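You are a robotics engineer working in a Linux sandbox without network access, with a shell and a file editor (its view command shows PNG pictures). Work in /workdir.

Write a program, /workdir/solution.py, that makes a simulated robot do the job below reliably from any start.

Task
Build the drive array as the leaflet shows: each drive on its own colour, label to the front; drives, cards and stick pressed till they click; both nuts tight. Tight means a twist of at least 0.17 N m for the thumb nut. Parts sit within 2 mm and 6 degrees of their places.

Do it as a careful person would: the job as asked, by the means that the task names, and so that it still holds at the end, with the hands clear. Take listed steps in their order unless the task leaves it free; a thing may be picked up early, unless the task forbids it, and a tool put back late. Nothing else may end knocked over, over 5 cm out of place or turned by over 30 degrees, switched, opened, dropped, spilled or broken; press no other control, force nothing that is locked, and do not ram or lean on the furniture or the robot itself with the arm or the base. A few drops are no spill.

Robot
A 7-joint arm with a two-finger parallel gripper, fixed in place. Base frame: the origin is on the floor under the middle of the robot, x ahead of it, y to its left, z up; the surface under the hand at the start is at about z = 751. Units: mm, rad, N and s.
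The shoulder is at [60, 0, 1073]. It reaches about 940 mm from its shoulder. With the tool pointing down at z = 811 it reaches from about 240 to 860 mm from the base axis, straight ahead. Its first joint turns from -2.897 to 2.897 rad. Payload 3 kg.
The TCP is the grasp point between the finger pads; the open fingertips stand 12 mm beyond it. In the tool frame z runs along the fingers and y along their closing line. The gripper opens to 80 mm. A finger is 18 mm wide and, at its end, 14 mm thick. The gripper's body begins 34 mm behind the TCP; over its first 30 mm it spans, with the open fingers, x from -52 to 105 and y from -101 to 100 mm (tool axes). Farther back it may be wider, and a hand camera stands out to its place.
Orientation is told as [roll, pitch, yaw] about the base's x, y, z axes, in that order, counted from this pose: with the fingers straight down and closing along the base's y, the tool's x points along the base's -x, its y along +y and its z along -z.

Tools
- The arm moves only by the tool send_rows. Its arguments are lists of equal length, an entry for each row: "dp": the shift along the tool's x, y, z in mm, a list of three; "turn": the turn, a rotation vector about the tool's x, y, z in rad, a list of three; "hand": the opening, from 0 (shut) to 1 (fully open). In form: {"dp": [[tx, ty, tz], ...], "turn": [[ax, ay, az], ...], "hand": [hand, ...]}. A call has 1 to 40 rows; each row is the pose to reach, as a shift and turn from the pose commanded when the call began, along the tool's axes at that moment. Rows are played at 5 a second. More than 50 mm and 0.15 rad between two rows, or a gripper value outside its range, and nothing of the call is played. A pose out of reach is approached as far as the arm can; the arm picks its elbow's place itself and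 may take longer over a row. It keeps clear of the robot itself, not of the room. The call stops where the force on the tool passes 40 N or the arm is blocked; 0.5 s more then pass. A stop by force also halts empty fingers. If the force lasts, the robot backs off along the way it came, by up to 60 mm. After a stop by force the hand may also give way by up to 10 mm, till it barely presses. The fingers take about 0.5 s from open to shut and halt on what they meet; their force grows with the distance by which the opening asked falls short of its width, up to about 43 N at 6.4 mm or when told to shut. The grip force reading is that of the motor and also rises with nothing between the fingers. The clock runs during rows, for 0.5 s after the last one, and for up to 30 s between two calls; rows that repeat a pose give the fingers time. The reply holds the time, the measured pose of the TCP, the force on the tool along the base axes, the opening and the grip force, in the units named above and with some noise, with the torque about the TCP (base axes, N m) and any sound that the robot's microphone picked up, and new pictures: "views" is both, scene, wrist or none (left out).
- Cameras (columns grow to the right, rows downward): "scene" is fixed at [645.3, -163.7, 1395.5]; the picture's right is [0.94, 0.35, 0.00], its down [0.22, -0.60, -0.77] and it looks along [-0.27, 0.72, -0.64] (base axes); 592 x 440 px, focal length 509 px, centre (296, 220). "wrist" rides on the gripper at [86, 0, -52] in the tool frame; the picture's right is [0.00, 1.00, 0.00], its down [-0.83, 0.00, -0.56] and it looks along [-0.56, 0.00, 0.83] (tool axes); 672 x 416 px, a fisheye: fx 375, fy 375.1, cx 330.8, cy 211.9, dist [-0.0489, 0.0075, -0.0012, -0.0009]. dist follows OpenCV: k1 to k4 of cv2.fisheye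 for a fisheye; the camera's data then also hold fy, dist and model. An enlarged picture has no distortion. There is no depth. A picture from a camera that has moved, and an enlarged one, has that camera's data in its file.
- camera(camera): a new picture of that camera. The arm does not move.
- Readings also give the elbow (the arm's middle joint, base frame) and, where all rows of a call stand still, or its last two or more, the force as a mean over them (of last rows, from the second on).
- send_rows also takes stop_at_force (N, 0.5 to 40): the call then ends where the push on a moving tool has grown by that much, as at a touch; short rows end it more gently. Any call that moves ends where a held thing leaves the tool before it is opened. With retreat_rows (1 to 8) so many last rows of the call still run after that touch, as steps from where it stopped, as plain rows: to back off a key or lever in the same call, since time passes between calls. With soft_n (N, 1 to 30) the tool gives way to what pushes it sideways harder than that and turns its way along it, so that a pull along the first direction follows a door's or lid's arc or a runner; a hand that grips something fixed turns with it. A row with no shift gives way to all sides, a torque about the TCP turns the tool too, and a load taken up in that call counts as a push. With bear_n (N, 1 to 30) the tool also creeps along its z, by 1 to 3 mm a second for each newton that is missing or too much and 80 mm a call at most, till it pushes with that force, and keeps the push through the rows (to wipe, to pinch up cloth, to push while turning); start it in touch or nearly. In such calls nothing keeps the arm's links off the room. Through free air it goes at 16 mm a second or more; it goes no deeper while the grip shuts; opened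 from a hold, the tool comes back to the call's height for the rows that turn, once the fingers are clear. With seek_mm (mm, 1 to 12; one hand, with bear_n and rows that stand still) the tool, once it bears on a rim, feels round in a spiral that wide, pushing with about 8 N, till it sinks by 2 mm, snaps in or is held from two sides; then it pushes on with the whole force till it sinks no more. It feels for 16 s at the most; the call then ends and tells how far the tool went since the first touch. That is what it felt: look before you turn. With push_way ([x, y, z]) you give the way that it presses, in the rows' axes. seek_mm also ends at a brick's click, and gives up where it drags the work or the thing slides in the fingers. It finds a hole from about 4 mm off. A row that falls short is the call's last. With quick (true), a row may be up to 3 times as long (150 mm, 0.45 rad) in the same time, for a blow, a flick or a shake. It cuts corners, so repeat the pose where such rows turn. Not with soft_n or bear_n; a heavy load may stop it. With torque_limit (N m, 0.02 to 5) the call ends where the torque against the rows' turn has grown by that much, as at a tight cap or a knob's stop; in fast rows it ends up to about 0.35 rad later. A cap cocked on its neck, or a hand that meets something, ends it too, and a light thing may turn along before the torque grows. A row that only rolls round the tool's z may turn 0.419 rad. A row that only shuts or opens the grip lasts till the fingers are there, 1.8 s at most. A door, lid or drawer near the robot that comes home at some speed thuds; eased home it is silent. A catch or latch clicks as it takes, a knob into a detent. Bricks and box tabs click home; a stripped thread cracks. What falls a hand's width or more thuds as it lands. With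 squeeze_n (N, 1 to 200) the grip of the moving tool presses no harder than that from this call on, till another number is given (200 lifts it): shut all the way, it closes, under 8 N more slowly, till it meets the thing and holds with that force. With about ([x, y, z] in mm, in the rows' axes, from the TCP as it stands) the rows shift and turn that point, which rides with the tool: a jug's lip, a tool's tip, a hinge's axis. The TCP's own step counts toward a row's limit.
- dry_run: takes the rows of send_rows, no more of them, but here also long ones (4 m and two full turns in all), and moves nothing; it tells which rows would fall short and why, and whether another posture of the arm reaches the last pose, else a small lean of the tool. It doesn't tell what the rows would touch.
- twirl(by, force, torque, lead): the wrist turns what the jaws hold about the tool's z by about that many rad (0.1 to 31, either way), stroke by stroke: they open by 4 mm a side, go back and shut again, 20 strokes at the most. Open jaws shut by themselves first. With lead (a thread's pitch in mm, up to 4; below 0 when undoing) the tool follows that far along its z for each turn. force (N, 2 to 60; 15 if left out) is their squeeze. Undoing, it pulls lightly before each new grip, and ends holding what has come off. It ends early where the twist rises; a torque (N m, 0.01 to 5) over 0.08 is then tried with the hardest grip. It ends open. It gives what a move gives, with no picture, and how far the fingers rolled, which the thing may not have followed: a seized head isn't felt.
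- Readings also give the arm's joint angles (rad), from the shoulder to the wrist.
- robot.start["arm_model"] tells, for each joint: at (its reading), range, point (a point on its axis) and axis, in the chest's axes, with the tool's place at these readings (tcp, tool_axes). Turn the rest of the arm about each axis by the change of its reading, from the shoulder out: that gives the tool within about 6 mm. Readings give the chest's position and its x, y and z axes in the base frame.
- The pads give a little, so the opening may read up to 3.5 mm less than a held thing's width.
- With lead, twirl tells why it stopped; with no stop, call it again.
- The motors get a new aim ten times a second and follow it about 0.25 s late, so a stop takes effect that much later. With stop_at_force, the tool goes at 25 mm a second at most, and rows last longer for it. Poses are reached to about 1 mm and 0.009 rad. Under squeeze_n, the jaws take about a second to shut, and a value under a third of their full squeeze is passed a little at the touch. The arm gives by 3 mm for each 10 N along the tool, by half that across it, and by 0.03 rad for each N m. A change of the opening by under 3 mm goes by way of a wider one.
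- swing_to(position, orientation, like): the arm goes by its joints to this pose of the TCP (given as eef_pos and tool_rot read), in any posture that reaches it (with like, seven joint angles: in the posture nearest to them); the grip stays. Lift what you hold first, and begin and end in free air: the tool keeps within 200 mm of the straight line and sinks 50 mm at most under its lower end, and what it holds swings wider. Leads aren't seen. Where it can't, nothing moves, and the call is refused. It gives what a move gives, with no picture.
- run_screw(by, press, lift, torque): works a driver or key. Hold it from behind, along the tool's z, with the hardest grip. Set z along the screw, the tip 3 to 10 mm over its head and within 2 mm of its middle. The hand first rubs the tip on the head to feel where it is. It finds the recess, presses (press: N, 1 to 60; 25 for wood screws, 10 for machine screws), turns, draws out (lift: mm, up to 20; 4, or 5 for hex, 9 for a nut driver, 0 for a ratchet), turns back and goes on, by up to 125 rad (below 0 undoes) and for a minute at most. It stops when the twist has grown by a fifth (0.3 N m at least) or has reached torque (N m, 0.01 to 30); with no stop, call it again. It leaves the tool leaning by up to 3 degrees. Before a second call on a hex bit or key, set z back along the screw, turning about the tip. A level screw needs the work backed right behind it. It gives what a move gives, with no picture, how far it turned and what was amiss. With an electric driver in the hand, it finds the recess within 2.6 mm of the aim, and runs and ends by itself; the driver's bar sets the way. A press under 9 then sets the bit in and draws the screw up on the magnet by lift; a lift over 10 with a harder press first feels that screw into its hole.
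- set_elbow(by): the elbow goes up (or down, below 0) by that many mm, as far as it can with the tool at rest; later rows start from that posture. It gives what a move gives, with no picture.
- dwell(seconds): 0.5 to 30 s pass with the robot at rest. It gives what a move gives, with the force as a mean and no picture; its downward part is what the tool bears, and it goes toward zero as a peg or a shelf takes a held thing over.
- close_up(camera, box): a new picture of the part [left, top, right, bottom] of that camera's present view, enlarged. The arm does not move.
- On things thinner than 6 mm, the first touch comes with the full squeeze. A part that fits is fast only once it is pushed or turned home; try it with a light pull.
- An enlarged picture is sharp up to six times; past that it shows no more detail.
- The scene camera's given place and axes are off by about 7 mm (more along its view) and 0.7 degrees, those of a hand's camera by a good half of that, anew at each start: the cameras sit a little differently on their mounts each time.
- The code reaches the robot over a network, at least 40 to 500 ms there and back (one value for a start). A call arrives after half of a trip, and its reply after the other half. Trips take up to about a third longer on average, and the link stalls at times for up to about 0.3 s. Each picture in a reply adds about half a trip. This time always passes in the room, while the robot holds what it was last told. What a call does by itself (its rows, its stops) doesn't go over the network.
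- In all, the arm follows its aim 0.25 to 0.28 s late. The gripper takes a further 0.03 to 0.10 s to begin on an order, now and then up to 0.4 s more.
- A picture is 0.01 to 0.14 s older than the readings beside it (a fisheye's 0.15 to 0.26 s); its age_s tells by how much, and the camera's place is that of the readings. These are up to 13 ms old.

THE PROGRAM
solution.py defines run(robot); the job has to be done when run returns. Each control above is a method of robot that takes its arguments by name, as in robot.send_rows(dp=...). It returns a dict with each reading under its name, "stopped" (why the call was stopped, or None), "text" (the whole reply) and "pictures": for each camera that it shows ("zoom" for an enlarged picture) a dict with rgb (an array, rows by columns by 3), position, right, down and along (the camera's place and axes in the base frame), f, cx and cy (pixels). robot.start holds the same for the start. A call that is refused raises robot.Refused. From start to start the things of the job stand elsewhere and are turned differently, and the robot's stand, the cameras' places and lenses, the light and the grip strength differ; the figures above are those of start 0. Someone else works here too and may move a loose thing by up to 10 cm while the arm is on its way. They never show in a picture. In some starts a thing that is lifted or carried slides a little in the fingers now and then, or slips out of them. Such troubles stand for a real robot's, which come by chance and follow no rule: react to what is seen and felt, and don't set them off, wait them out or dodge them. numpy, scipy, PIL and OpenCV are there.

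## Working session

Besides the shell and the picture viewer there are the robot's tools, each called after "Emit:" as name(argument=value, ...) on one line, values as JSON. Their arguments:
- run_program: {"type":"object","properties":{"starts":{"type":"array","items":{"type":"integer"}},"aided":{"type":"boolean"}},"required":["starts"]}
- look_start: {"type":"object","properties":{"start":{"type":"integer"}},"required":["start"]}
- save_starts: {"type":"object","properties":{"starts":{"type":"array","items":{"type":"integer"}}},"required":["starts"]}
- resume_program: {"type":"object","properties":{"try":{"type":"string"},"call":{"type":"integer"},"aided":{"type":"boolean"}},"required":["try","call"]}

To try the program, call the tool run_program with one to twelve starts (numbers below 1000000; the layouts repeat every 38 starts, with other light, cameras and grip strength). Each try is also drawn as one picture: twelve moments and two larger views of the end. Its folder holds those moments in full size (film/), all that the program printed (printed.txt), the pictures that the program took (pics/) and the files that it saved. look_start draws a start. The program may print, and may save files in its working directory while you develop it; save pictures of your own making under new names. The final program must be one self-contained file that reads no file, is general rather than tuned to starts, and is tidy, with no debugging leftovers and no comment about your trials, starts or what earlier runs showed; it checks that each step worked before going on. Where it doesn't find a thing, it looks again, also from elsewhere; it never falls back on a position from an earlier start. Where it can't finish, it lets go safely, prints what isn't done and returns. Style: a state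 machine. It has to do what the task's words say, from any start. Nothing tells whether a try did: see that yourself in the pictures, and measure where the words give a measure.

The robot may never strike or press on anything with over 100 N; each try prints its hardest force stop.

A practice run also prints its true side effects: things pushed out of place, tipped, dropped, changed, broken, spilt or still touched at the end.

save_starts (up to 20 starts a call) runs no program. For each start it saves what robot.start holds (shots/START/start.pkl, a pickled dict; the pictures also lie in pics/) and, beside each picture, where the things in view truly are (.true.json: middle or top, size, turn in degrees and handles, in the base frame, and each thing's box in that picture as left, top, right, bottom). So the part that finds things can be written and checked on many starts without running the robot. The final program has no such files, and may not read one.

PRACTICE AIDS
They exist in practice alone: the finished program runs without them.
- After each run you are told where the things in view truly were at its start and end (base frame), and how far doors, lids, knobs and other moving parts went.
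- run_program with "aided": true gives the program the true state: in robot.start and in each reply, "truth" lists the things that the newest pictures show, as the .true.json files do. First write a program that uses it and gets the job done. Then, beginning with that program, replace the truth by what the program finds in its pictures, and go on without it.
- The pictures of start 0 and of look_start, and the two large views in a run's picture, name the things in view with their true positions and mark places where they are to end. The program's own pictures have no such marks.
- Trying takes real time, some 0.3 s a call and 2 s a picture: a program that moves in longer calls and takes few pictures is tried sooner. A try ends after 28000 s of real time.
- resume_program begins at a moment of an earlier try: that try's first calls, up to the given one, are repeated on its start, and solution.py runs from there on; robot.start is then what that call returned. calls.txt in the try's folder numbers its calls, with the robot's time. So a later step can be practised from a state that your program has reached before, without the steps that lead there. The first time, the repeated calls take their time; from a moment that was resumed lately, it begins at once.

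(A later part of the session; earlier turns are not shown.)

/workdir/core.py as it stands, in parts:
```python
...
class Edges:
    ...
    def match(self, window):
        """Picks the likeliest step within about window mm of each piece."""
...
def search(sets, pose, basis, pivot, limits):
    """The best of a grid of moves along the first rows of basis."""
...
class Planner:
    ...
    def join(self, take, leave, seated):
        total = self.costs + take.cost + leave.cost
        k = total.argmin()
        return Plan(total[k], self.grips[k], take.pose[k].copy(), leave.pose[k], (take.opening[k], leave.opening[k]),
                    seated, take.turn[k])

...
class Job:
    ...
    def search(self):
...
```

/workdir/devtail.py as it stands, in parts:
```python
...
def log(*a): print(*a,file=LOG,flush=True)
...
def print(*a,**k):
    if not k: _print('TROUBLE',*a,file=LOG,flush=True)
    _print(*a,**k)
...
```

Emit:
run_program(starts=[69,70,71,73,74,75,76,78,79,80,83,85], aided=true)

```text
start 69: the program ran to its end; ended at 2231 s after 1090 calls; force stops 0; side effects: none; picture: runs/040_start69/film.png
truly, at the start (base frame, mm): array chassis middle [461.0, 396.0, 826.0], turned 125.0 degrees; guide comb middle [113.0, 598.0, 782.0], turned -96.0 degrees; long sleeve middle [237.0, 683.0, 780.0], turned 92.0 degrees; guide comb middle [192.0, 727.0, 782.0], turned -38.0 degrees; long sleeve middle [291.0, 279.0, 780.0], turned 54.0 degrees; top plate middle [188.0, 465.0, 762.0], turned -120.0 degrees; black fan middle [438.0, 179.0, 782.0], turned 151.0 degrees; white dust filter middle [716.0, 257.0, 788.0], turned -48.0 degrees; purple cache battery middle [605.0, 97.0, 773.0], turned 63.0 degrees; red array drive middle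 [341.0, 584.0, 813.0], turned -57.0 degrees; yellow array drive middle [291.0, 551.0, 813.0], turned -57.0 degrees; green array drive middle [366.0, 601.0, 813.0], turned -57.0 degrees; blue array drive middle [316.0, 568.0, 813.0], turned -57.0 degrees; thumb nut middle [509.0, 166.0, 762.0], turned 131.0 degrees; thumb nut middle [308.0, 351.0, 762.0], turned -143.0 degrees; red controller card middle [636.0, 308.0, 790.0], turned -48.0 degrees
truly, at the end (base frame, mm): array chassis middle [460.0, 396.0, 826.0], turned 125.0 degrees; guide comb middle [484.0, 362.0, 796.0], turned -55.0 degrees; long sleeve middle [436.0, 431.0, 854.0], turned -13.0 degrees; guide comb middle [437.0, 430.0, 796.0], turned 125.0 degrees; long sleeve middle [485.0, 360.0, 854.0], turned 49.0 degrees; top plate middle [188.0, 464.0, 762.0], turned -120.0 degrees; black fan middle [404.0, 453.0, 796.0], turned -55.0 degrees; white dust filter middle [386.0, 479.0, 796.0], turned 125.0 degrees; purple cache battery middle [553.0, 329.0, 787.0], turned 125.0 degrees; red array drive middle [490.0, 416.0, 827.0], turned 124.0 degrees; yellow array drive middle [470.0, 403.0, 827.0], turned 125.0 degrees; green array drive middle [451.0, 389.0, 827.0], turned 125.0 degrees; blue array drive middle [431.0, 375.0, 827.0], turned 125.0 degrees; thumb nut middle [509.0, 166.0, 762.0], turned 131.0 degrees; thumb nut middle [308.0, 351.0, 762.0], turned -143.0 degrees; red controller card middle [505.0, 331.0, 798.0], turned 125.0 degrees
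dust filter: it slid in the fingers
CRASH del.middle + 300 * way), 32) for way in self.WAYS])
                           ~~~~~~^^^^^^^^^^^^^^^^^^^^^^^^^^^^^^^^^^^^^^^^^^^^^^^^
  File "solution.py", line 709, in spread
    pick = np.searchsorted(length, (np.arange(count) + 0.5) / count * length[-1])
                                                                      ~~~~~~^^^^
IndexError: index -1 is out of bounds for axis 0 with size 0

done 14 real 3041s

start 70: the program ran to its end; ended at 2107 s after 1057 calls; force stops 0; side effects: none; picture: runs/040_start70/film.png
truly, at the start (base frame, mm): array chassis middle [473.0, 6.0, 826.0], turned -89.0 degrees; guide comb middle [360.0, 413.0, 782.0], turned -51.0 degrees; long sleeve middle [347.0, 172.0, 780.0], turned -79.0 degrees; guide comb middle [566.0, 404.0, 782.0], turned -103.0 degrees; long sleeve middle [581.0, 302.0, 780.0], turned 88.0 degrees; top plate middle [335.0, 276.0, 762.0], turned 96.0 degrees; black fan middle [644.0, -126.0, 782.0], turned -11.0 degrees; white dust filter middle [508.0, -279.0, 788.0], turned -93.0 degrees; purple cache battery middle [378.0, -225.0, 773.0], turned -80.0 degrees; red array drive middle [524.0, 201.0, 813.0], turned -90.0 degrees; yellow array drive middle [464.0, 201.0, 813.0], turned -90.0 degrees; green array drive middle [554.0, 201.0, 813.0], turned -90.0 degrees; blue array drive middle [494.0, 201.0, 813.0], turned -90.0 degrees; thumb nut middle [317.0, -58.0, 762.0], turned -178.0 degrees; thumb nut middle [314.0, -120.0, 762.0], turned 164.0 degrees; red controller card middle [488.0, -187.0, 790.0], turned -93.0 degrees
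truly, at the end (base frame, mm): array chassis middle [471.0, 6.0, 826.0], turned -88.0 degrees; guide comb middle [470.0, 47.0, 796.0], turned 92.0 degrees; long sleeve middle [473.0, -38.0, 854.0], turned -119.0 degrees; guide comb middle [472.0, -36.0, 796.0], turned -88.0 degrees; long sleeve middle [470.0, 49.0, 854.0], turned -110.0 degrees; top plate middle [335.0, 278.0, 762.0], turned 96.0 degrees; black fan middle [488.0, -73.0, 796.0], turned 92.0 degrees; white dust filter middle [489.0, -105.0, 796.0], turned -88.0 degrees; purple cache battery middle [431.0, 112.0, 787.0], turned -88.0 degrees; red array drive middle [435.0, 5.0, 827.0], turned -88.0 degrees; yellow array drive middle [459.0, 6.0, 827.0], turned -88.0 degrees; green array drive middle [483.0, 6.0, 827.0], turned -88.0 degrees; blue array drive middle [507.0, 7.0, 827.0], turned -88.0 degrees; thumb nut middle [317.0, -58.0, 762.0], turned -178.0 degrees; thumb nut middle [314.0, -120.0, 762.0], turned 164.0 degrees; red controller card middle [469.0, 82.0, 798.0], turned -89.0 degrees
CRASH del.middle + 300 * way), 32) for way in self.WAYS])
                           ~~~~~~^^^^^^^^^^^^^^^^^^^^^^^^^^^^^^^^^^^^^^^^^^^^^^^^
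  File "solution.py", line 709, in spread
    pick = np.searchsorted(length, (np.arange(count) + 0.5) / count * length[-1])
                                                                      ~~~~~~^^^^
IndexError: index -1 is out of bounds for axis 0 with size 0

done 14 real 2953s

start 71: the program ran to its end; ended at 2211 s after 1016 calls; force stops 0; side effects: none; picture: runs/040_start71/film.png
truly, at the start (base frame, mm): array chassis middle [499.0, 535.0, 826.0], turned -110.0 degrees; guide comb middle [230.0, 848.0, 782.0], turned -140.0 degrees; long sleeve middle [266.0, 544.0, 780.0], turned -113.0 degrees; guide comb middle [24.0, 667.0, 782.0], turned 168.0 degrees; long sleeve middle [209.0, 782.0, 780.0], turned 31.0 degrees; top plate middle [193.0, 620.0, 762.0], turned -121.0 degrees; black fan middle [373.0, 639.0, 782.0], turned 40.0 degrees; white dust filter middle [710.0, 369.0, 788.0], turned -43.0 degrees; purple cache battery middle [517.0, 337.0, 773.0], turned -138.0 degrees; red array drive middle [333.0, 746.0, 813.0], turned -42.0 degrees; yellow array drive middle [292.0, 702.0, 813.0], turned -42.0 degrees; green array drive middle [353.0, 769.0, 813.0], turned -42.0 degrees; blue array drive middle [313.0, 724.0, 813.0], turned -42.0 degrees; thumb nut middle [390.0, 380.0, 762.0], turned -127.0 degrees; thumb nut middle [327.0, 458.0, 762.0], turned 153.0 degrees; red controller card middle [626.0, 412.0, 790.0], turned -43.0 degrees
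truly, at the end (base frame, mm): array chassis middle [498.0, 535.0, 826.0], turned -110.0 degrees; guide comb middle [485.0, 496.0, 796.0], turned -110.0 degrees; long sleeve middle [484.0, 494.0, 854.0], turned -178.0 degrees; guide comb middle [513.0, 574.0, 796.0], turned 70.0 degrees; long sleeve middle [513.0, 576.0, 854.0], turned 162.0 degrees; top plate middle [191.0, 618.0, 762.0], turned -120.0 degrees; black fan middle [485.0, 456.0, 796.0], turned 70.0 degrees; white dust filter middle [474.0, 427.0, 796.0], turned -110.0 degrees; purple cache battery middle [499.0, 650.0, 787.0], turned -110.0 degrees; red array drive middle [465.0, 548.0, 827.0], turned -110.0 degrees; yellow array drive middle [487.0, 539.0, 827.0], turned -110.0 degrees; green array drive middle [510.0, 531.0, 827.0], turned -110.0 degrees; blue array drive middle [532.0, 523.0, 827.0], turned -110.0 degrees; thumb nut middle [390.0, 380.0, 762.0], turned -127.0 degrees; thumb nut middle [327.0, 458.0, 762.0], turned 153.0 degrees; red controller card middle [525.0, 609.0, 798.0], turned -110.0 degrees
CRASH del.middle + 300 * way), 32) for way in self.WAYS])
                           ~~~~~~^^^^^^^^^^^^^^^^^^^^^^^^^^^^^^^^^^^^^^^^^^^^^^^^
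  File "solution.py", line 709, in spread
    pick = np.searchsorted(length, (np.arange(count) + 0.5) / count * length[-1])
                                                                      ~~~~~~^^^^
IndexError: index -1 is out of bounds for axis 0 with size 0

done 14 real 2843s

start 73: the program ran to its end; ended at 2037 s after 986 calls; force stops 0; side effects: none; picture: runs/040_start73/film.png
truly, at the start (base frame, mm): array chassis middle [381.0, 425.0, 826.0], turned 47.0 degrees; guide comb middle [170.0, 737.0, 782.0], turned 35.0 degrees; long sleeve middle [246.0, 300.0, 780.0], turned -94.0 degrees; guide comb middle [96.0, 636.0, 782.0], turned -146.0 degrees; long sleeve middle [121.0, 828.0, 780.0], turned -99.0 degrees; top plate middle [-20.0, 590.0, 762.0], turned 168.0 degrees; black fan middle [125.0, 485.0, 782.0], turned 3.0 degrees; white dust filter middle [559.0, 213.0, 788.0], turned -46.0 degrees; purple cache battery middle [417.0, 86.0, 773.0], turned -137.0 degrees; red array drive middle [266.0, 565.0, 813.0], turned -20.0 degrees; yellow array drive middle [245.0, 509.0, 813.0], turned -20.0 degrees; green array drive middle [276.0, 593.0, 813.0], turned -20.0 degrees; blue array drive middle [255.0, 537.0, 813.0], turned -20.0 degrees; thumb nut middle [391.0, 276.0, 762.0], turned 27.0 degrees; thumb nut middle [361.0, 161.0, 762.0], turned 12.0 degrees; red controller card middle [477.0, 262.0, 790.0], turned -46.0 degrees
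truly, at the end (base frame, mm): array chassis middle [381.0, 425.0, 826.0], turned 47.0 degrees; guide comb middle [408.0, 455.0, 796.0], turned 47.0 degrees; long sleeve middle [351.0, 393.0, 854.0], turned 179.0 degrees; guide comb middle [352.0, 394.0, 796.0], turned -133.0 degrees; long sleeve middle [410.0, 457.0, 854.0], turned -67.0 degrees; top plate middle [50.0, 582.0, 762.0], turned 166.0 degrees; black fan middle [424.0, 493.0, 796.0], turned 48.0 degrees; white dust filter middle [445.0, 516.0, 796.0], turned 48.0 degrees; purple cache battery middle [336.0, 320.0, 787.0], turned -132.0 degrees; red array drive middle [407.0, 400.0, 827.0], turned 47.0 degrees; yellow array drive middle [389.0, 417.0, 827.0], turned 47.0 degrees; green array drive middle [372.0, 433.0, 827.0], turned 48.0 degrees; blue array drive middle [354.0, 449.0, 827.0], turned 48.0 degrees; thumb nut middle [391.0, 276.0, 762.0], turned 27.0 degrees; thumb nut middle [361.0, 161.0, 762.0], turned 12.0 degrees; red controller card middle [329.0, 368.0, 798.0], turned 48.0 degrees
top plate: it is not where it was
CRASH del.middle + 300 * way), 32) for way in self.WAYS])
                           ~~~~~~^^^^^^^^^^^^^^^^^^^^^^^^^^^^^^^^^^^^^^^^^^^^^^^^
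  File "solution.py", line 709, in spread
    pick = np.searchsorted(length, (np.arange(count) + 0.5) / count * length[-1])
                                                                      ~~~~~~^^^^
IndexError: index -1 is out of bounds for axis 0 with size 0

done 14 real 2864s

start 74: the program crashed; ended at 981 s after 469 calls; force stops 0; side effects: none; picture: runs/040_start74/film.png
truly, at the start (base frame, mm): array chassis middle [458.0, 465.0, 826.0], turned -34.0 degrees; guide comb middle [249.0, 420.0, 782.0], turned 101.0 degrees; long sleeve middle [188.0, 794.0, 780.0], turned -136.0 degrees; long sleeve middle [88.0, 555.0, 780.0], turned -46.0 degrees; top plate middle [152.0, 672.0, 762.0], turned -170.0 degrees; black fan middle [557.0, 204.0, 782.0], turned -54.0 degrees; white dust filter middle [688.0, 318.0, 788.0], turned -43.0 degrees; purple cache battery middle [748.0, 293.0, 773.0], turned -15.0 degrees; yellow array drive middle [257.0, 583.0, 813.0], turned -49.0 degrees; blue array drive middle [280.0, 603.0, 813.0], turned -49.0 degrees; thumb nut middle [341.0, 386.0, 762.0], turned -74.0 degrees; thumb nut middle [480.0, 228.0, 762.0], turned 14.0 degrees; red controller card middle [604.0, 363.0, 790.0], turned -43.0 degrees; teal memory module middle [656.0, 348.0, 773.0], turned -43.0 degrees; orange boot stick middle [623.0, 282.0, 782.0], turned -43.0 degrees; platter middle [665.0, 71.0, 773.0], turned -45.0 degrees
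truly, at the end (base frame, mm): array chassis middle [458.0, 465.0, 826.0], turned -34.0 degrees; guide comb middle [249.0, 420.0, 782.0], turned 101.0 degrees; long sleeve middle [188.0, 794.0, 780.0], turned -136.0 degrees; guide comb middle [272.0, 813.0, 782.0], turned 34.0 degrees; long sleeve middle [88.0, 555.0, 780.0], turned -46.0 degrees; top plate middle [152.0, 672.0, 762.0], turned -170.0 degrees; black fan middle [532.0, 433.0, 796.0], turned -34.0 degrees; white dust filter middle [559.0, 415.0, 796.0], turned 146.0 degrees; purple cache battery middle [347.0, 493.0, 787.0], turned -34.0 degrees; red array drive middle [303.0, 623.0, 813.0], turned -49.0 degrees; yellow array drive middle [257.0, 583.0, 813.0], turned -49.0 degrees; green array drive middle [325.0, 642.0, 813.0], turned -49.0 degrees; blue array drive middle [280.0, 603.0, 813.0], turned -49.0 degrees; thumb nut middle [341.0, 386.0, 762.0], turned -74.0 degrees; thumb nut middle [480.0, 228.0, 762.0], turned 14.0 degrees; red controller card middle [394.0, 508.0, 798.0], turned -34.0 degrees
Traceback (most recent call last):
  File "solution.py", line 2670, in run
    if st=='lift' and job.state=='carry' and job.part.name in dropping and not RESUME: dropping.remove(job.part.name); drop(job,rng)
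                                                                                                                       ~~~~^^^^^^^^^
  File "solution.py", line 2634, in drop
    arm.holding=False; job.setbacks+=1; job.state=job.trace(); log('DROPPED',job.part.name,mode,'%.1f tilt%.2f'%(h,tilt),job.state)
                                                                                                                 ^
UnboundLocalError: cannot access local variable 'h' where it is not associated with a value

start 75: the program ran to its end; ended at 2706 s after 1387 calls; force stops 1, the hardest at 40 N; side effects: none; picture: runs/040_start75/film.png
truly, at the start (base frame, mm): array chassis middle [330.0, 484.0, 826.0], turned -49.0 degrees; guide comb middle [60.0, 750.0, 782.0], turned 34.0 degrees; long sleeve middle [293.0, 364.0, 780.0], turned -100.0 degrees; guide comb middle [-36.0, 700.0, 782.0], turned -110.0 degrees; long sleeve middle [213.0, 401.0, 780.0], turned 23.0 degrees; top plate middle [55.0, 519.0, 762.0], turned 136.0 degrees; black fan middle [467.0, 503.0, 782.0], turned 52.0 degrees; white dust filter middle [525.0, 297.0, 788.0], turned -41.0 degrees; purple cache battery middle [353.0, 161.0, 773.0], turned 20.0 degrees; red array drive middle [180.0, 647.0, 813.0], turned -60.0 degrees; yellow array drive middle [128.0, 617.0, 813.0], turned -60.0 degrees; green array drive middle [206.0, 662.0, 813.0], turned -60.0 degrees; blue array drive middle [154.0, 632.0, 813.0], turned -60.0 degrees; thumb nut middle [161.0, 436.0, 762.0], turned 155.0 degrees; thumb nut middle [303.0, 277.0, 762.0], turned 31.0 degrees; red controller card middle [439.0, 337.0, 790.0], turned -41.0 degrees
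truly, at the end (base frame, mm): array chassis middle [330.0, 484.0, 826.0], turned -49.0 degrees; guide comb middle [302.0, 515.0, 796.0], turned 131.0 degrees; long sleeve middle [272.0, 382.0, 759.0], turned -170.0 degrees; guide comb middle [357.0, 452.0, 796.0], turned -49.0 degrees; long sleeve middle [301.0, 517.0, 854.0], turned -163.0 degrees; top plate middle [182.0, 518.0, 776.0], turned -159.0 degrees; black fan middle [393.0, 434.0, 796.0], turned 131.0 degrees; white dust filter middle [414.0, 410.0, 796.0], turned -48.0 degrees; purple cache battery middle [208.0, 579.0, 761.0], turned 117.0 degrees; red array drive middle [303.0, 460.0, 827.0], turned -49.0 degrees; yellow array drive middle [321.0, 476.0, 827.0], turned -49.0 degrees; green array drive middle [339.0, 492.0, 827.0], turned -49.0 degrees; blue array drive middle [357.0, 508.0, 827.0], turned -49.0 degrees; thumb nut middle [161.0, 436.0, 762.0], turned 155.0 degrees; thumb nut middle [303.0, 277.0, 762.0], turned 31.0 degrees; red controller card middle [279.0, 544.0, 799.0], turned -49.0 degrees
first comb: the hand has no room for it
first comb: the hand has no room for it
first comb: the hand has no room for it
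first comb: the hand has no room for it
first comb: the hand has no room for it
second sleeve: the hand has no room for it
second sleeve: the hand has no room for it
second sleeve: the hand has no room for it
second sleeve: the hand has no room for it
second sleeve: the hand has no room for it
second sleeve: the hand has no room for it
second sleeve: the hand has no room for it
Not done: second sleeve, green drive, blue drive, yellow drive, red drive, top plate, first thumb nut, second thumb nut
CRASH del.middle + 300 * way), 32) for way in self.WAYS])
                           ~~~~~~^^^^^^^^^^^^^^^^^^^^^^^^^^^^^^^^^^^^^^^^^^^^^^^^
  File "solution.py", line 709, in spread
    pick = np.searchsorted(length, (np.arange(count) + 0.5) / count * length[-1])
                                                                      ~~~~~~^^^^
IndexError: index -1 is out of bounds for axis 0 with size 0

done 13 real 3757s

start 76: the program ran to its end; ended at 3287 s after 1610 calls; force stops 1, the hardest at 40 N; side effects: none; picture: runs/040_start76/film.png
truly, at the start (base frame, mm): array chassis middle [462.0, 450.0, 826.0], turned 50.0 degrees; guide comb middle [57.0, 611.0, 782.0], turned -148.0 degrees; long sleeve middle [323.0, 765.0, 780.0], turned -59.0 degrees; guide comb middle [412.0, 690.0, 782.0], turned 44.0 degrees; long sleeve middle [253.0, 652.0, 780.0], turned 103.0 degrees; top plate middle [201.0, 512.0, 762.0], turned -53.0 degrees; black fan middle [405.0, 227.0, 782.0], turned -41.0 degrees; white dust filter middle [679.0, 310.0, 788.0], turned -45.0 degrees; purple cache battery middle [502.0, 266.0, 773.0], turned 16.0 degrees; red array drive middle [353.0, 607.0, 813.0], turned -61.0 degrees; yellow array drive middle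 [301.0, 578.0, 813.0], turned -61.0 degrees; green array drive middle [380.0, 621.0, 813.0], turned -61.0 degrees; blue array drive middle [327.0, 593.0, 813.0], turned -61.0 degrees; thumb nut middle [480.0, 194.0, 762.0], turned -153.0 degrees; thumb nut middle [305.0, 375.0, 762.0], turned 141.0 degrees; red controller card middle [597.0, 357.0, 790.0], turned -45.0 degrees
truly, at the end (base frame, mm): array chassis middle [460.0, 449.0, 826.0], turned 50.0 degrees; guide comb middle [487.0, 481.0, 796.0], turned 50.0 degrees; long sleeve middle [356.0, 730.0, 759.0], turned -142.0 degrees; guide comb middle [434.0, 418.0, 796.0], turned -130.0 degrees; long sleeve middle [432.0, 416.0, 854.0], turned 73.0 degrees; top plate middle [460.0, 449.0, 893.0], turned 50.0 degrees; black fan middle [501.0, 519.0, 796.0], turned 50.0 degrees; white dust filter middle [521.0, 544.0, 796.0], turned 50.0 degrees; purple cache battery middle [420.0, 343.0, 787.0], turned 50.0 degrees; red array drive middle [488.0, 426.0, 827.0], turned 50.0 degrees; yellow array drive middle [470.0, 442.0, 827.0], turned 50.0 degrees; green array drive middle [451.0, 457.0, 827.0], turned 50.0 degrees; blue array drive middle [433.0, 473.0, 827.0], turned 50.0 degrees; thumb nut middle [433.0, 416.0, 897.0], turned -25.0 degrees; thumb nut middle [370.0, 407.0, 776.0], turned 100.0 degrees; red controller card middle [412.0, 392.0, 798.0], turned 50.0 degrees
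second sleeve: the hand has no room for it
second sleeve: the hand has no room for it
second sleeve: the hand has no room for it
second sleeve: the hand has no room for it
second sleeve: the hand has no room for it
second sleeve: the hand has no room for it
second sleeve: the hand has no room for it
Not done: second sleeve, green drive, blue drive, yellow drive, red drive, top plate, first thumb nut, second thumb nut
second thumb nut: the hand has no room for it
second thumb nut: the hand has no room for it
second thumb nut: the hand has no room for it
second thumb nut: the hand has no room for it
second thumb nut: the hand has no room for it
second thumb nut: the hand has no room for it
second thumb nut: the hand has no room for it
Not done: second thumb nut
The drive array is built.
done 15 real 3922s

start 78: the program ran to its end; ended at 2355 s after 978 calls; force stops 0; side effects: none; picture: runs/040_start78/film.png
truly, at the start (base frame, mm): array chassis middle [672.0, 93.0, 826.0], turned -91.0 degrees; guide comb middle [681.0, 489.0, 782.0], turned 154.0 degrees; long sleeve middle [752.0, 435.0, 780.0], turned 122.0 degrees; guide comb middle [499.0, 371.0, 782.0], turned -50.0 degrees; long sleeve middle [681.0, 586.0, 779.0], turned -128.0 degrees; top plate middle [481.0, 242.0, 762.0], turned 110.0 degrees; black fan middle [537.0, -29.0, 782.0], turned 45.0 degrees; white dust filter middle [696.0, -168.0, 788.0], turned -84.0 degrees; purple cache battery middle [524.0, 84.0, 773.0], turned -148.0 degrees; red array drive middle [663.0, 321.0, 813.0], turned -71.0 degrees; yellow array drive middle [606.0, 301.0, 813.0], turned -71.0 degrees; green array drive middle [691.0, 331.0, 813.0], turned -71.0 degrees; blue array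 drive middle [635.0, 311.0, 813.0], turned -71.0 degrees; thumb nut middle [465.0, -3.0, 762.0], turned 45.0 degrees; thumb nut middle [781.0, 113.0, 762.0], turned -11.0 degrees; red controller card middle [661.0, -80.0, 790.0], turned -84.0 degrees
truly, at the end (base frame, mm): array chassis middle [671.0, 93.0, 826.0], turned -91.0 degrees; guide comb middle [670.0, 52.0, 796.0], turned -91.0 degrees; long sleeve middle [672.0, 137.0, 854.0], turned 166.0 degrees; guide comb middle [671.0, 135.0, 796.0], turned 89.0 degrees; long sleeve middle [670.0, 50.0, 854.0], turned -97.0 degrees; top plate middle [609.0, 222.0, 798.0], turned -163.0 degrees; black fan middle [683.0, 14.0, 796.0], turned -91.0 degrees; white dust filter middle [682.0, -18.0, 796.0], turned -91.0 degrees; purple cache battery middle [635.0, 199.0, 788.0], turned -91.0 degrees; red array drive middle [635.0, 94.0, 827.0], turned -91.0 degrees; yellow array drive middle [659.0, 93.0, 827.0], turned -91.0 degrees; green array drive middle [683.0, 93.0, 827.0], turned -91.0 degrees; blue array drive middle [707.0, 92.0, 827.0], turned -91.0 degrees; thumb nut middle [465.0, -3.0, 762.0], turned 45.0 degrees; thumb nut middle [781.0, 113.0, 762.0], turned -11.0 degrees; red controller card middle [672.0, 170.0, 798.0], turned -91.0 degrees
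CRASH del.middle + 300 * way), 32) for way in self.WAYS])
                           ~~~~~~^^^^^^^^^^^^^^^^^^^^^^^^^^^^^^^^^^^^^^^^^^^^^^^^
  File "solution.py", line 709, in spread
    pick = np.searchsorted(length, (np.arange(count) + 0.5) / count * length[-1])
                                                                      ~~~~~~^^^^
IndexError: index -1 is out of bounds for axis 0 with size 0

done 14 real 3165s

start 79: the program ran to its end; ended at 2443 s after 1157 calls; force stops 1, the hardest at 40 N; side effects: none; picture: runs/040_start79/film.png
truly, at the start (base frame, mm): array chassis middle [362.0, 533.0, 826.0], turned -44.0 degrees; guide comb middle [404.0, 690.0, 782.0], turned -168.0 degrees; long sleeve middle [24.0, 629.0, 780.0], turned -14.0 degrees; guide comb middle [109.0, 770.0, 782.0], turned 133.0 degrees; long sleeve middle [126.0, 507.0, 780.0], turned 5.0 degrees; top plate middle [154.0, 606.0, 762.0], turned -41.0 degrees; black fan middle [233.0, 426.0, 782.0], turned 49.0 degrees; white dust filter middle [615.0, 377.0, 788.0], turned -44.0 degrees; purple cache battery middle [419.0, 241.0, 773.0], turned 167.0 degrees; red array drive middle [245.0, 772.0, 813.0], turned -36.0 degrees; yellow array drive middle [210.0, 723.0, 813.0], turned -36.0 degrees; green array drive middle [263.0, 796.0, 813.0], turned -36.0 degrees; blue array drive middle [228.0, 747.0, 813.0], turned -36.0 degrees; thumb nut middle [69.0, 823.0, 762.0], turned -104.0 degrees; thumb nut middle [493.0, 571.0, 762.0], turned 48.0 degrees; red controller card middle [532.0, 422.0, 790.0], turned -44.0 degrees
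truly, at the end (base frame, mm): array chassis middle [362.0, 533.0, 826.0], turned -44.0 degrees; guide comb middle [392.0, 504.0, 796.0], turned -44.0 degrees; long sleeve middle [393.0, 503.0, 854.0], turned -19.0 degrees; guide comb middle [332.0, 562.0, 796.0], turned 136.0 degrees; long sleeve middle [330.0, 563.0, 854.0], turned 145.0 degrees; top plate middle [208.0, 471.0, 762.0], turned -11.0 degrees; black fan middle [429.0, 488.0, 796.0], turned -44.0 degrees; white dust filter middle [452.0, 466.0, 796.0], turned 136.0 degrees; purple cache battery middle [260.0, 578.0, 788.0], turned -44.0 degrees; red array drive middle [337.0, 507.0, 827.0], turned -44.0 degrees; yellow array drive middle [353.0, 524.0, 827.0], turned -44.0 degrees; green array drive middle [370.0, 541.0, 827.0], turned -44.0 degrees; blue array drive middle [387.0, 559.0, 827.0], turned -44.0 degrees; thumb nut middle [69.0, 823.0, 762.0], turned -104.0 degrees; thumb nut middle [493.0, 571.0, 762.0], turned 48.0 degrees; red controller card middle [306.0, 586.0, 798.0], turned -44.0 degrees
dust filter: it is not where it was sought
dust filter: it is not where it was
dust filter: the hand has no room for it
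CRASH del.middle + 300 * way), 32) for way in self.WAYS])
                           ~~~~~~^^^^^^^^^^^^^^^^^^^^^^^^^^^^^^^^^^^^^^^^^^^^^^^^
  File "solution.py", line 709, in spread
    pick = np.searchsorted(length, (np.arange(count) + 0.5) / count * length[-1])
                                                                      ~~~~~~^^^^
IndexError: index -1 is out of bounds for axis 0 with size 0

done 14 real 3211s

start 80: the program ran to its end; ended at 3167 s after 1380 calls; force stops 1, the hardest at 40 N; side effects: none; picture: runs/040_start80/film.png
truly, at the start (base frame, mm): array chassis middle [403.0, 454.0, 826.0], turned -47.0 degrees; guide comb middle [111.0, 704.0, 782.0], turned 125.0 degrees; long sleeve middle [300.0, 361.0, 780.0], turned 114.0 degrees; guide comb middle [196.0, 778.0, 782.0], turned -154.0 degrees; top plate middle [128.0, 546.0, 762.0], turned 21.0 degrees; black fan middle [491.0, 128.0, 782.0], turned -172.0 degrees; white dust filter middle [600.0, 233.0, 788.0], turned -61.0 degrees; purple cache battery middle [353.0, 302.0, 773.0], turned -112.0 degrees; red array drive middle [303.0, 629.0, 813.0], turned -45.0 degrees; yellow array drive middle [261.0, 587.0, 813.0], turned -45.0 degrees; green array drive middle [324.0, 650.0, 813.0], turned -45.0 degrees; blue array drive middle [282.0, 608.0, 813.0], turned -45.0 degrees; thumb nut middle [388.0, 205.0, 762.0], turned -58.0 degrees; thumb nut middle [535.0, 496.0, 762.0], turned -103.0 degrees; red controller card middle [534.0, 301.0, 790.0], turned -61.0 degrees; teal memory module middle [578.0, 272.0, 773.0], turned -61.0 degrees
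truly, at the end (base frame, mm): array chassis middle [403.0, 454.0, 826.0], turned -47.0 degrees; guide comb middle [435.0, 793.0, 780.0], turned 116.0 degrees; long sleeve middle [283.0, 363.0, 759.0], turned 64.0 degrees; guide comb middle [226.0, 442.0, 782.0], turned 43.0 degrees; top plate middle [128.0, 546.0, 762.0], turned 21.0 degrees; black fan middle [467.0, 406.0, 796.0], turned 133.0 degrees; white dust filter middle [212.0, 411.0, 782.0], turned -120.0 degrees; purple cache battery middle [302.0, 507.0, 787.0], turned 133.0 degrees; red array drive middle [303.0, 629.0, 813.0], turned -45.0 degrees; yellow array drive middle [261.0, 587.0, 813.0], turned -45.0 degrees; green array drive middle [324.0, 650.0, 813.0], turned -45.0 degrees; blue array drive middle [282.0, 608.0, 813.0], turned -45.0 degrees; thumb nut middle [388.0, 205.0, 762.0], turned -58.0 degrees; thumb nut middle [535.0, 496.0, 762.0], turned -103.0 degrees; red controller card middle [351.0, 510.0, 798.0], turned -46.0 degrees; teal memory module middle [347.0, 549.0, 781.0], turned 134.0 degrees
he force on the tool changed by as much as was asked; the commanded pose now lies on the row's line, as far along as the tool got)
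the arm was stopped on its way (stopped in row 10: the force on the tool changed by as much as was asked; the commanded pose now lies on the row's line, as far along as the tool got)
Not done: first comb, second comb, first sleeve, second sleeve, green drive, blue drive, yellow drive, red drive, top plate, first thumb nut, second thumb nut
second comb: it is not where it was
second comb: the arm was stopped on its way (stopped in row 10: the force on the tool changed by as much as was asked; the commanded pose now lies on the row's line, as far along as the tool got)
second comb: the arm was stopped on its way (stopped in row 10: the force on the tool changed by as much as was asked; the commanded pose now lies on the row's line, as far along as the tool got)
second comb: the arm was stopped on its way (stopped in row 10: the force on the tool changed by as much as was asked; the commanded pose now lies on the row's line, as far along as the tool got)
second comb: the arm was stopped on its way (stopped in row 10: the force on the tool changed by as much as was asked; the commanded pose now lies on the row's line, as far along as the tool got)
second comb: the arm was stopped on its way (stopped in row 10: the force on the tool changed by as much as was asked; the commanded pose now lies on the row's line, as far along as the tool got)
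second comb: the arm was stopped on its way (stopped in row 10: the force on the tool changed by as much as was asked; the commanded pose now lies on the row's line, as far along as the tool got)
the arm was stopped on its way (stopped in row 10: the force on the tool changed by as much as was asked; the commanded pose now lies on the row's line, as far along as the tool got)
Not done: second comb, first sleeve, second sleeve, green drive, blue drive, yellow drive, red drive, top plate, first thumb nut, second thumb nut
first sleeve: it is not where it was
first sleeve: the hand has no room for it
first sleeve: the hand has no room for it
first sleeve: the hand has no room for it
first sleeve: it is not where it was sought
first sleeve: the hand has no room for it
first sleeve: the hand has no room for it
first sleeve: the hand has no room for it
Not done: first sleeve, second sleeve, green drive, blue drive, yellow drive, red drive, top plate, first thumb nut, second thumb nut
done 5 real 3769s

start 83: the program ran to its end; ended at 2521 s after 1278 calls; force stops 1, the hardest at 40 N; side effects: none; picture: runs/040_start83/film.png
truly, at the start (base frame, mm): array chassis middle [519.0, -51.0, 826.0], turned -84.0 degrees; guide comb middle [643.0, 128.0, 782.0], turned -176.0 degrees; long sleeve middle [370.0, -24.0, 780.0], turned -9.0 degrees; guide comb middle [595.0, 347.0, 782.0], turned -14.0 degrees; long sleeve middle [473.0, 376.0, 780.0], turned 169.0 degrees; top plate middle [354.0, 215.0, 762.0], turned -166.0 degrees; black fan middle [342.0, -106.0, 782.0], turned 44.0 degrees; white dust filter middle [535.0, -339.0, 788.0], turned -99.0 degrees; purple cache battery middle [327.0, -342.0, 773.0], turned -108.0 degrees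; red array drive middle [527.0, 165.0, 813.0], turned -102.0 degrees; yellow array drive middle [468.0, 177.0, 813.0], turned -102.0 degrees; green array drive middle [556.0, 159.0, 813.0], turned -102.0 degrees; blue array drive middle [498.0, 171.0, 813.0], turned -102.0 degrees; thumb nut middle [354.0, 40.0, 762.0], turned -9.0 degrees; thumb nut middle [385.0, 89.0, 762.0], turned 176.0 degrees; red controller card middle [525.0, -245.0, 790.0], turned -99.0 degrees
truly, at the end (base frame, mm): array chassis middle [519.0, -51.0, 826.0], turned -84.0 degrees; guide comb middle [515.0, -10.0, 796.0], turned 96.0 degrees; long sleeve middle [514.0, -8.0, 854.0], turned 16.0 degrees; guide comb middle [523.0, -93.0, 796.0], turned -84.0 degrees; long sleeve middle [523.0, -94.0, 854.0], turned 84.0 degrees; top plate middle [354.0, 215.0, 762.0], turned -166.0 degrees; black fan middle [541.0, -128.0, 796.0], turned -84.0 degrees; white dust filter middle [633.0, -307.0, 755.0], turned -3.0 degrees; purple cache battery middle [470.0, 52.0, 787.0], turned -84.0 degrees; red array drive middle [483.0, -55.0, 827.0], turned -84.0 degrees; yellow array drive middle [507.0, -52.0, 827.0], turned -84.0 degrees; green array drive middle [531.0, -50.0, 827.0], turned -84.0 degrees; blue array drive middle [555.0, -47.0, 827.0], turned -84.0 degrees; thumb nut middle [354.0, 40.0, 762.0], turned -9.0 degrees; thumb nut middle [385.0, 89.0, 762.0], turned 176.0 degrees; red controller card middle [511.0, 25.0, 799.0], turned -84.0 degrees
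dust filter: the hand has no room for it
dust filter: the hand has no room for it
dust filter: the hand has no room for it
dust filter: the hand has no room for it
dust filter: the hand has no room for it
dust filter: the hand has no room for it
dust filter: the hand has no room for it
Not done: dust filter, orange stick, fan, first comb, second comb, first sleeve, second sleeve, green drive, blue drive, yellow drive, red drive, top plate, first thumb nut, second thumb nut
CRASH del.middle + 300 * way), 32) for way in self.WAYS])
                           ~~~~~~^^^^^^^^^^^^^^^^^^^^^^^^^^^^^^^^^^^^^^^^^^^^^^^^
  File "solution.py", line 709, in spread
    pick = np.searchsorted(length, (np.arange(count) + 0.5) / count * length[-1])
                                                                      ~~~~~~^^^^
IndexError: index -1 is out of bounds for axis 0 with size 0

done 13 real 3502s

start 85: the program ran to its end; ended at 4619 s after 2070 calls; force stops 0; side effects: none; picture: runs/040_start85/film.png
truly, at the start (base frame, mm): array chassis middle [400.0, 394.0, 826.0], turned 141.0 degrees; guide comb middle [-30.0, 569.0, 782.0], turned 91.0 degrees; long sleeve middle [84.0, 686.0, 780.0], turned 134.0 degrees; guide comb middle [221.0, 704.0, 782.0], turned 28.0 degrees; long sleeve middle [272.0, 636.0, 780.0], turned 127.0 degrees; top plate middle [84.0, 404.0, 762.0], turned 44.0 degrees; black fan middle [390.0, 199.0, 782.0], turned -101.0 degrees; white dust filter middle [614.0, 206.0, 788.0], turned -42.0 degrees; purple cache battery middle [296.0, 327.0, 773.0], turned -99.0 degrees; red array drive middle [181.0, 569.0, 813.0], turned -52.0 degrees; yellow array drive middle [134.0, 532.0, 813.0], turned -52.0 degrees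; green array drive middle [204.0, 588.0, 813.0], turned -52.0 degrees; blue array drive middle [157.0, 550.0, 813.0], turned -52.0 degrees; thumb nut middle [85.0, 600.0, 762.0], turned -157.0 degrees; thumb nut middle [249.0, 263.0, 762.0], turned 25.0 degrees; red controller card middle [529.0, 249.0, 790.0], turned -42.0 degrees
truly, at the end (base frame, mm): array chassis middle [399.0, 393.0, 826.0], turned 141.0 degrees; guide comb middle [432.0, 366.0, 796.0], turned -39.0 degrees; long sleeve middle [366.0, 420.0, 854.0], turned -128.0 degrees; guide comb middle [367.0, 419.0, 796.0], turned 141.0 degrees; long sleeve middle [433.0, 366.0, 854.0], turned -1.0 degrees; top plate middle [400.0, 393.0, 893.0], turned -39.0 degrees; black fan middle [329.0, 432.0, 796.0], turned -39.0 degrees; white dust filter middle [305.0, 452.0, 796.0], turned 141.0 degrees; purple cache battery middle [524.0, 296.0, 765.0], turned -42.0 degrees; green array drive middle [392.0, 384.0, 827.0], turned 141.0 degrees; blue array drive middle [409.0, 112.0, 757.0], turned -120.0 degrees; thumb nut middle [366.0, 420.0, 897.0], turned -65.0 degrees; thumb nut middle [433.0, 365.0, 897.0], turned -111.0 degrees; red controller card middle [459.0, 345.0, 798.0], turned 141.0 degrees; teal memory module middle [212.0, 379.0, 754.0], turned 178.0 degrees; orange boot stick middle [356.0, 490.0, 790.0], turned -39.0 degrees
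memory card: it has left the fingers
memory card: it is not at its seat
memory card: the fingers did not close on it
memory card: the hand has no room for it
memory card: the hand has no room for it
memory card: the hand has no room for it
memory card: the hand has no room for it
memory card: the hand has no room for it
Not done: purple battery, memory card, red controller card, dust filter, orange stick, fan, first comb, second comb, first sleeve, second sleeve, green drive, blue drive, yellow drive, red drive, top plate, first thumb nut, second thumb nut
purple battery: the hand has no room for it
purple battery: the hand has no room for it
purple battery: the hand has no room for it
purple battery: the hand has no room for it
purple battery: the hand has no room for it
purple battery: the hand has no room for it
purple battery: the hand has no room for it
Not done: purple battery, red controller card, dust filter, orange stick, fan, first comb, second comb, first sleeve, second sleeve, green drive, blue drive, yellow drive, red drive, top plate, first thumb nut, second thumb nut
first comb: it has left the fingers
blue drive: it has left the fingers
blue drive: it is not where it was sought
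blue drive: the hand has no room for it
blue drive: the hand has no room for it
blue drive: the hand has no room for it
blue drive: the hand has no room for it
blue drive: the hand has no room for it
blue drive: the hand has no room for it
Not done: blue drive, yellow drive, red drive, top plate, first thumb nut, second thumb nut
first thumb nut: it has left the fingers
The drive array is built.
done 14 real 4946s
```

```bash
cd /workdir && cat > t49.py <<'E'
import sys,re,glob
for d in sorted(glob.glob('runs/%s_start*'%sys.argv[1])):
    L=open(d+'/log.txt').read().split('\n'); print('==',d[5:]); cur=None; n=0
    def flush(end):
        global cur
        if cur:
            o=[]
            for x in cur:
                if o and o[-1][0]==x: o[-1][1]+=1
                else: o.append([x,1])
            print('  ',' '.join(x+('*%d'%k if k>1 else '') for x,k in o)[:330],end)
        cur=None
    name=''
    for l in L:
        m=re.match(r'#(\d+) pic\d+ (\w+) (.*)\(',l)
        if m:
            n=int(m[1])
            if m[2]=='locate':
                if cur and m[3].strip()!=name: flush('OK')
                name=m[3].strip()
            if m[2]=='give_up': flush('FAILED')
        if l.startswith('DROPPED'): flush('OK?'); cur=['#%d %s %s:'%(n,name,l.split()[-4][0]+l.split()[-3])]
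        elif 'left the fingers' in l: cur=(cur or [])+['#%d %s REAL:'%(n,name)]
        elif cur is not None:
            if ' study ' in l and 'z[' in l:
                z=[float(v) for v in re.search(r'z\[(.*?)\]',l)[1].split()]; k=max(range(3),key=lambda i:abs(z[i])); h=float(re.search(r'mid \[(.*?)\]',l)[1].split()[2])-752
                t='%s%s%d'%(('XYU' if z[k]>0 else 'xyz')[k],'~' if abs(z[k])<.99 else '',h)
                if t not in cur[-3:]: cur.append(t)
            elif l.startswith('TROUBLE') and 'Not done' not in l:
                t='['+l.split(': ',1)[-1].replace('the hand has ','').replace('it is ','')[:22]+']'
                cur.append(t)
            elif l.startswith('    plan') and 'turn' in l: cur.append(re.search(r'turn\S+',l)[0])
    flush('(end)')
E
python3 t49.py 040
```

```text
== 040_start69
   #106 purple battery r45.6: U21 OK
   #246 dust filter r56.3: X6 U29 [it slid in the fingers] OK
   #442 fan r32.1: U29 OK
   #585 second comb r141.9: U29 OK
   #682 first sleeve s0.4: U28 OK
   #779 second sleeve s0.1: U28 OK
   #1053 top plate r25.1: (end)
== 040_start70
   #129 purple battery s0.7: U41 turn-30 U21 OK
   #396 fan s0.5: x12 U30 OK
   #532 first comb r60.8: U30 OK
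   #1019 top plate r83.8: (end)
== 040_start71
   #107 purple battery r50.3: U21 OK
   #254 dust filter s0.5: X6 U30 OK
   #427 fan r135.9: U30 OK
   #977 top plate r130.0: (end)
== 040_start73
   #106 purple battery r111.7: U20 OK
   #324 fan r22.3: U29 OK
   #463 first comb s0.3: X7 Y48 U29 OK
   #683 second sleeve r25.4: U28 OK
== 040_start74
   #106 purple battery r55.7: U21 OK
   #246 dust filter r21.7: U36 OK
   #374 fan s0.2: U29 OK
   #464 second comb REAL: (end)
== 040_start75
   #68 purple battery r59.5: U20 OK
   #248 dust filter r27.1: U35 OK
   #419 first comb r112.1: x12 [no room for it] x11 [no room for it]*2 x12 [no room for it] x11 [no room for it] OK
   #917 second sleeve s0.5: y~6 [no room for it]*2 Y7 [no room for it] Y~6 [no room for it] y6 [no room for it] Y~6 [no room for it] y~7 [no room for it] FAILED
   #1349 top plate s0.7: (end)
== 040_start76
   #108 purple battery r19.3: U21 OK
   #249 dust filter r115.9: X14 U29 OK
   #651 first sleeve REAL: OK?
   #651 first sleeve r98.2: U28 OK
   #740 second sleeve r127.2: X~6 [no room for it] Y6 [no room for it] X~7 [no room for it] y6 [no room for it] y~6 [no room for it]*2 X~6 [no room for it] FAILED
   #1247 first thumb nut r120.4: U9 OK
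   #1359 second thumb nut s0.5: U24 [no room for it] U14 [no room for it]*2 U24 [no room for it]*2 U14 [no room for it] U24 [no room for it] FAILED
== 040_start78
   #70 purple battery s0.1: Y17 y17 U21 OK
   #329 dust filter s0.4: U40 OK
   #545 second comb r129.4: U30 OK
   #940 top plate s0.6: (end)
== 040_start79
   #107 purple battery r54.9: U21 OK
   #248 dust filter s0.5: [not where it was sough] x15 X2 x3 [not where it was] [no room for it] U29 OK
   #604 fan s0.6: x12 U29 OK
   #1119 top plate s0.2: (end)
== 040_start80
   #108 purple battery s0.7: X~12 X8 x8 [no grip takes it to it]*2 U21 OK
   #542 dust filter r157.3: U36 [the chassis is not whe]*7 FAILED
   #936 second comb s0.8: X11 X7 Y47 [the arm was stopped on]*6 FAILED
== 040_start83
   #110 purple battery s0.7: X8 x8 X9 U21 OK
   #373 dust filter r81.1: x2 [no room for it] X2 [no room for it] x2 [no room for it]*3 x2 [no room for it] x3 [no room for it] FAILED
   #670 fan r110.0: U29 OK
   #848 second comb r31.9: U30 OK
   #1240 top plate r76.7: (end)
== 040_start85
   #77 memory card REAL: [not at its seat] x21 turn20 [the fingers did not cl] X~17 [no room for it] x~18 [no room for it] X~18 [no room for it] x~17 x1 X1 [no room for it]*2 FAILED
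   #360 purple battery s0.9: X12 [no room for it] x12 [no room for it]*3 x12 [no room for it] X12 [no room for it] X13 [no room for it] FAILED
   #793 first comb REAL: U29 OK
   #889 second comb r75.5: U29 OK
   #989 first sleeve r63.4: U28 OK
   #1166 blue drive REAL: Y6 [not where it was sough] Y4 [no room for it]*3 Y4 [no room for it]*3 FAILED
   #1588 first thumb nut s0.7: z10 X~12 Y11 x~12 x~11 y~11 #1849 first thumb nut REAL: Y~12 OK
   #1960 second thumb nut r45.7: U9 [TROUBLE The drive arra] (end)
```

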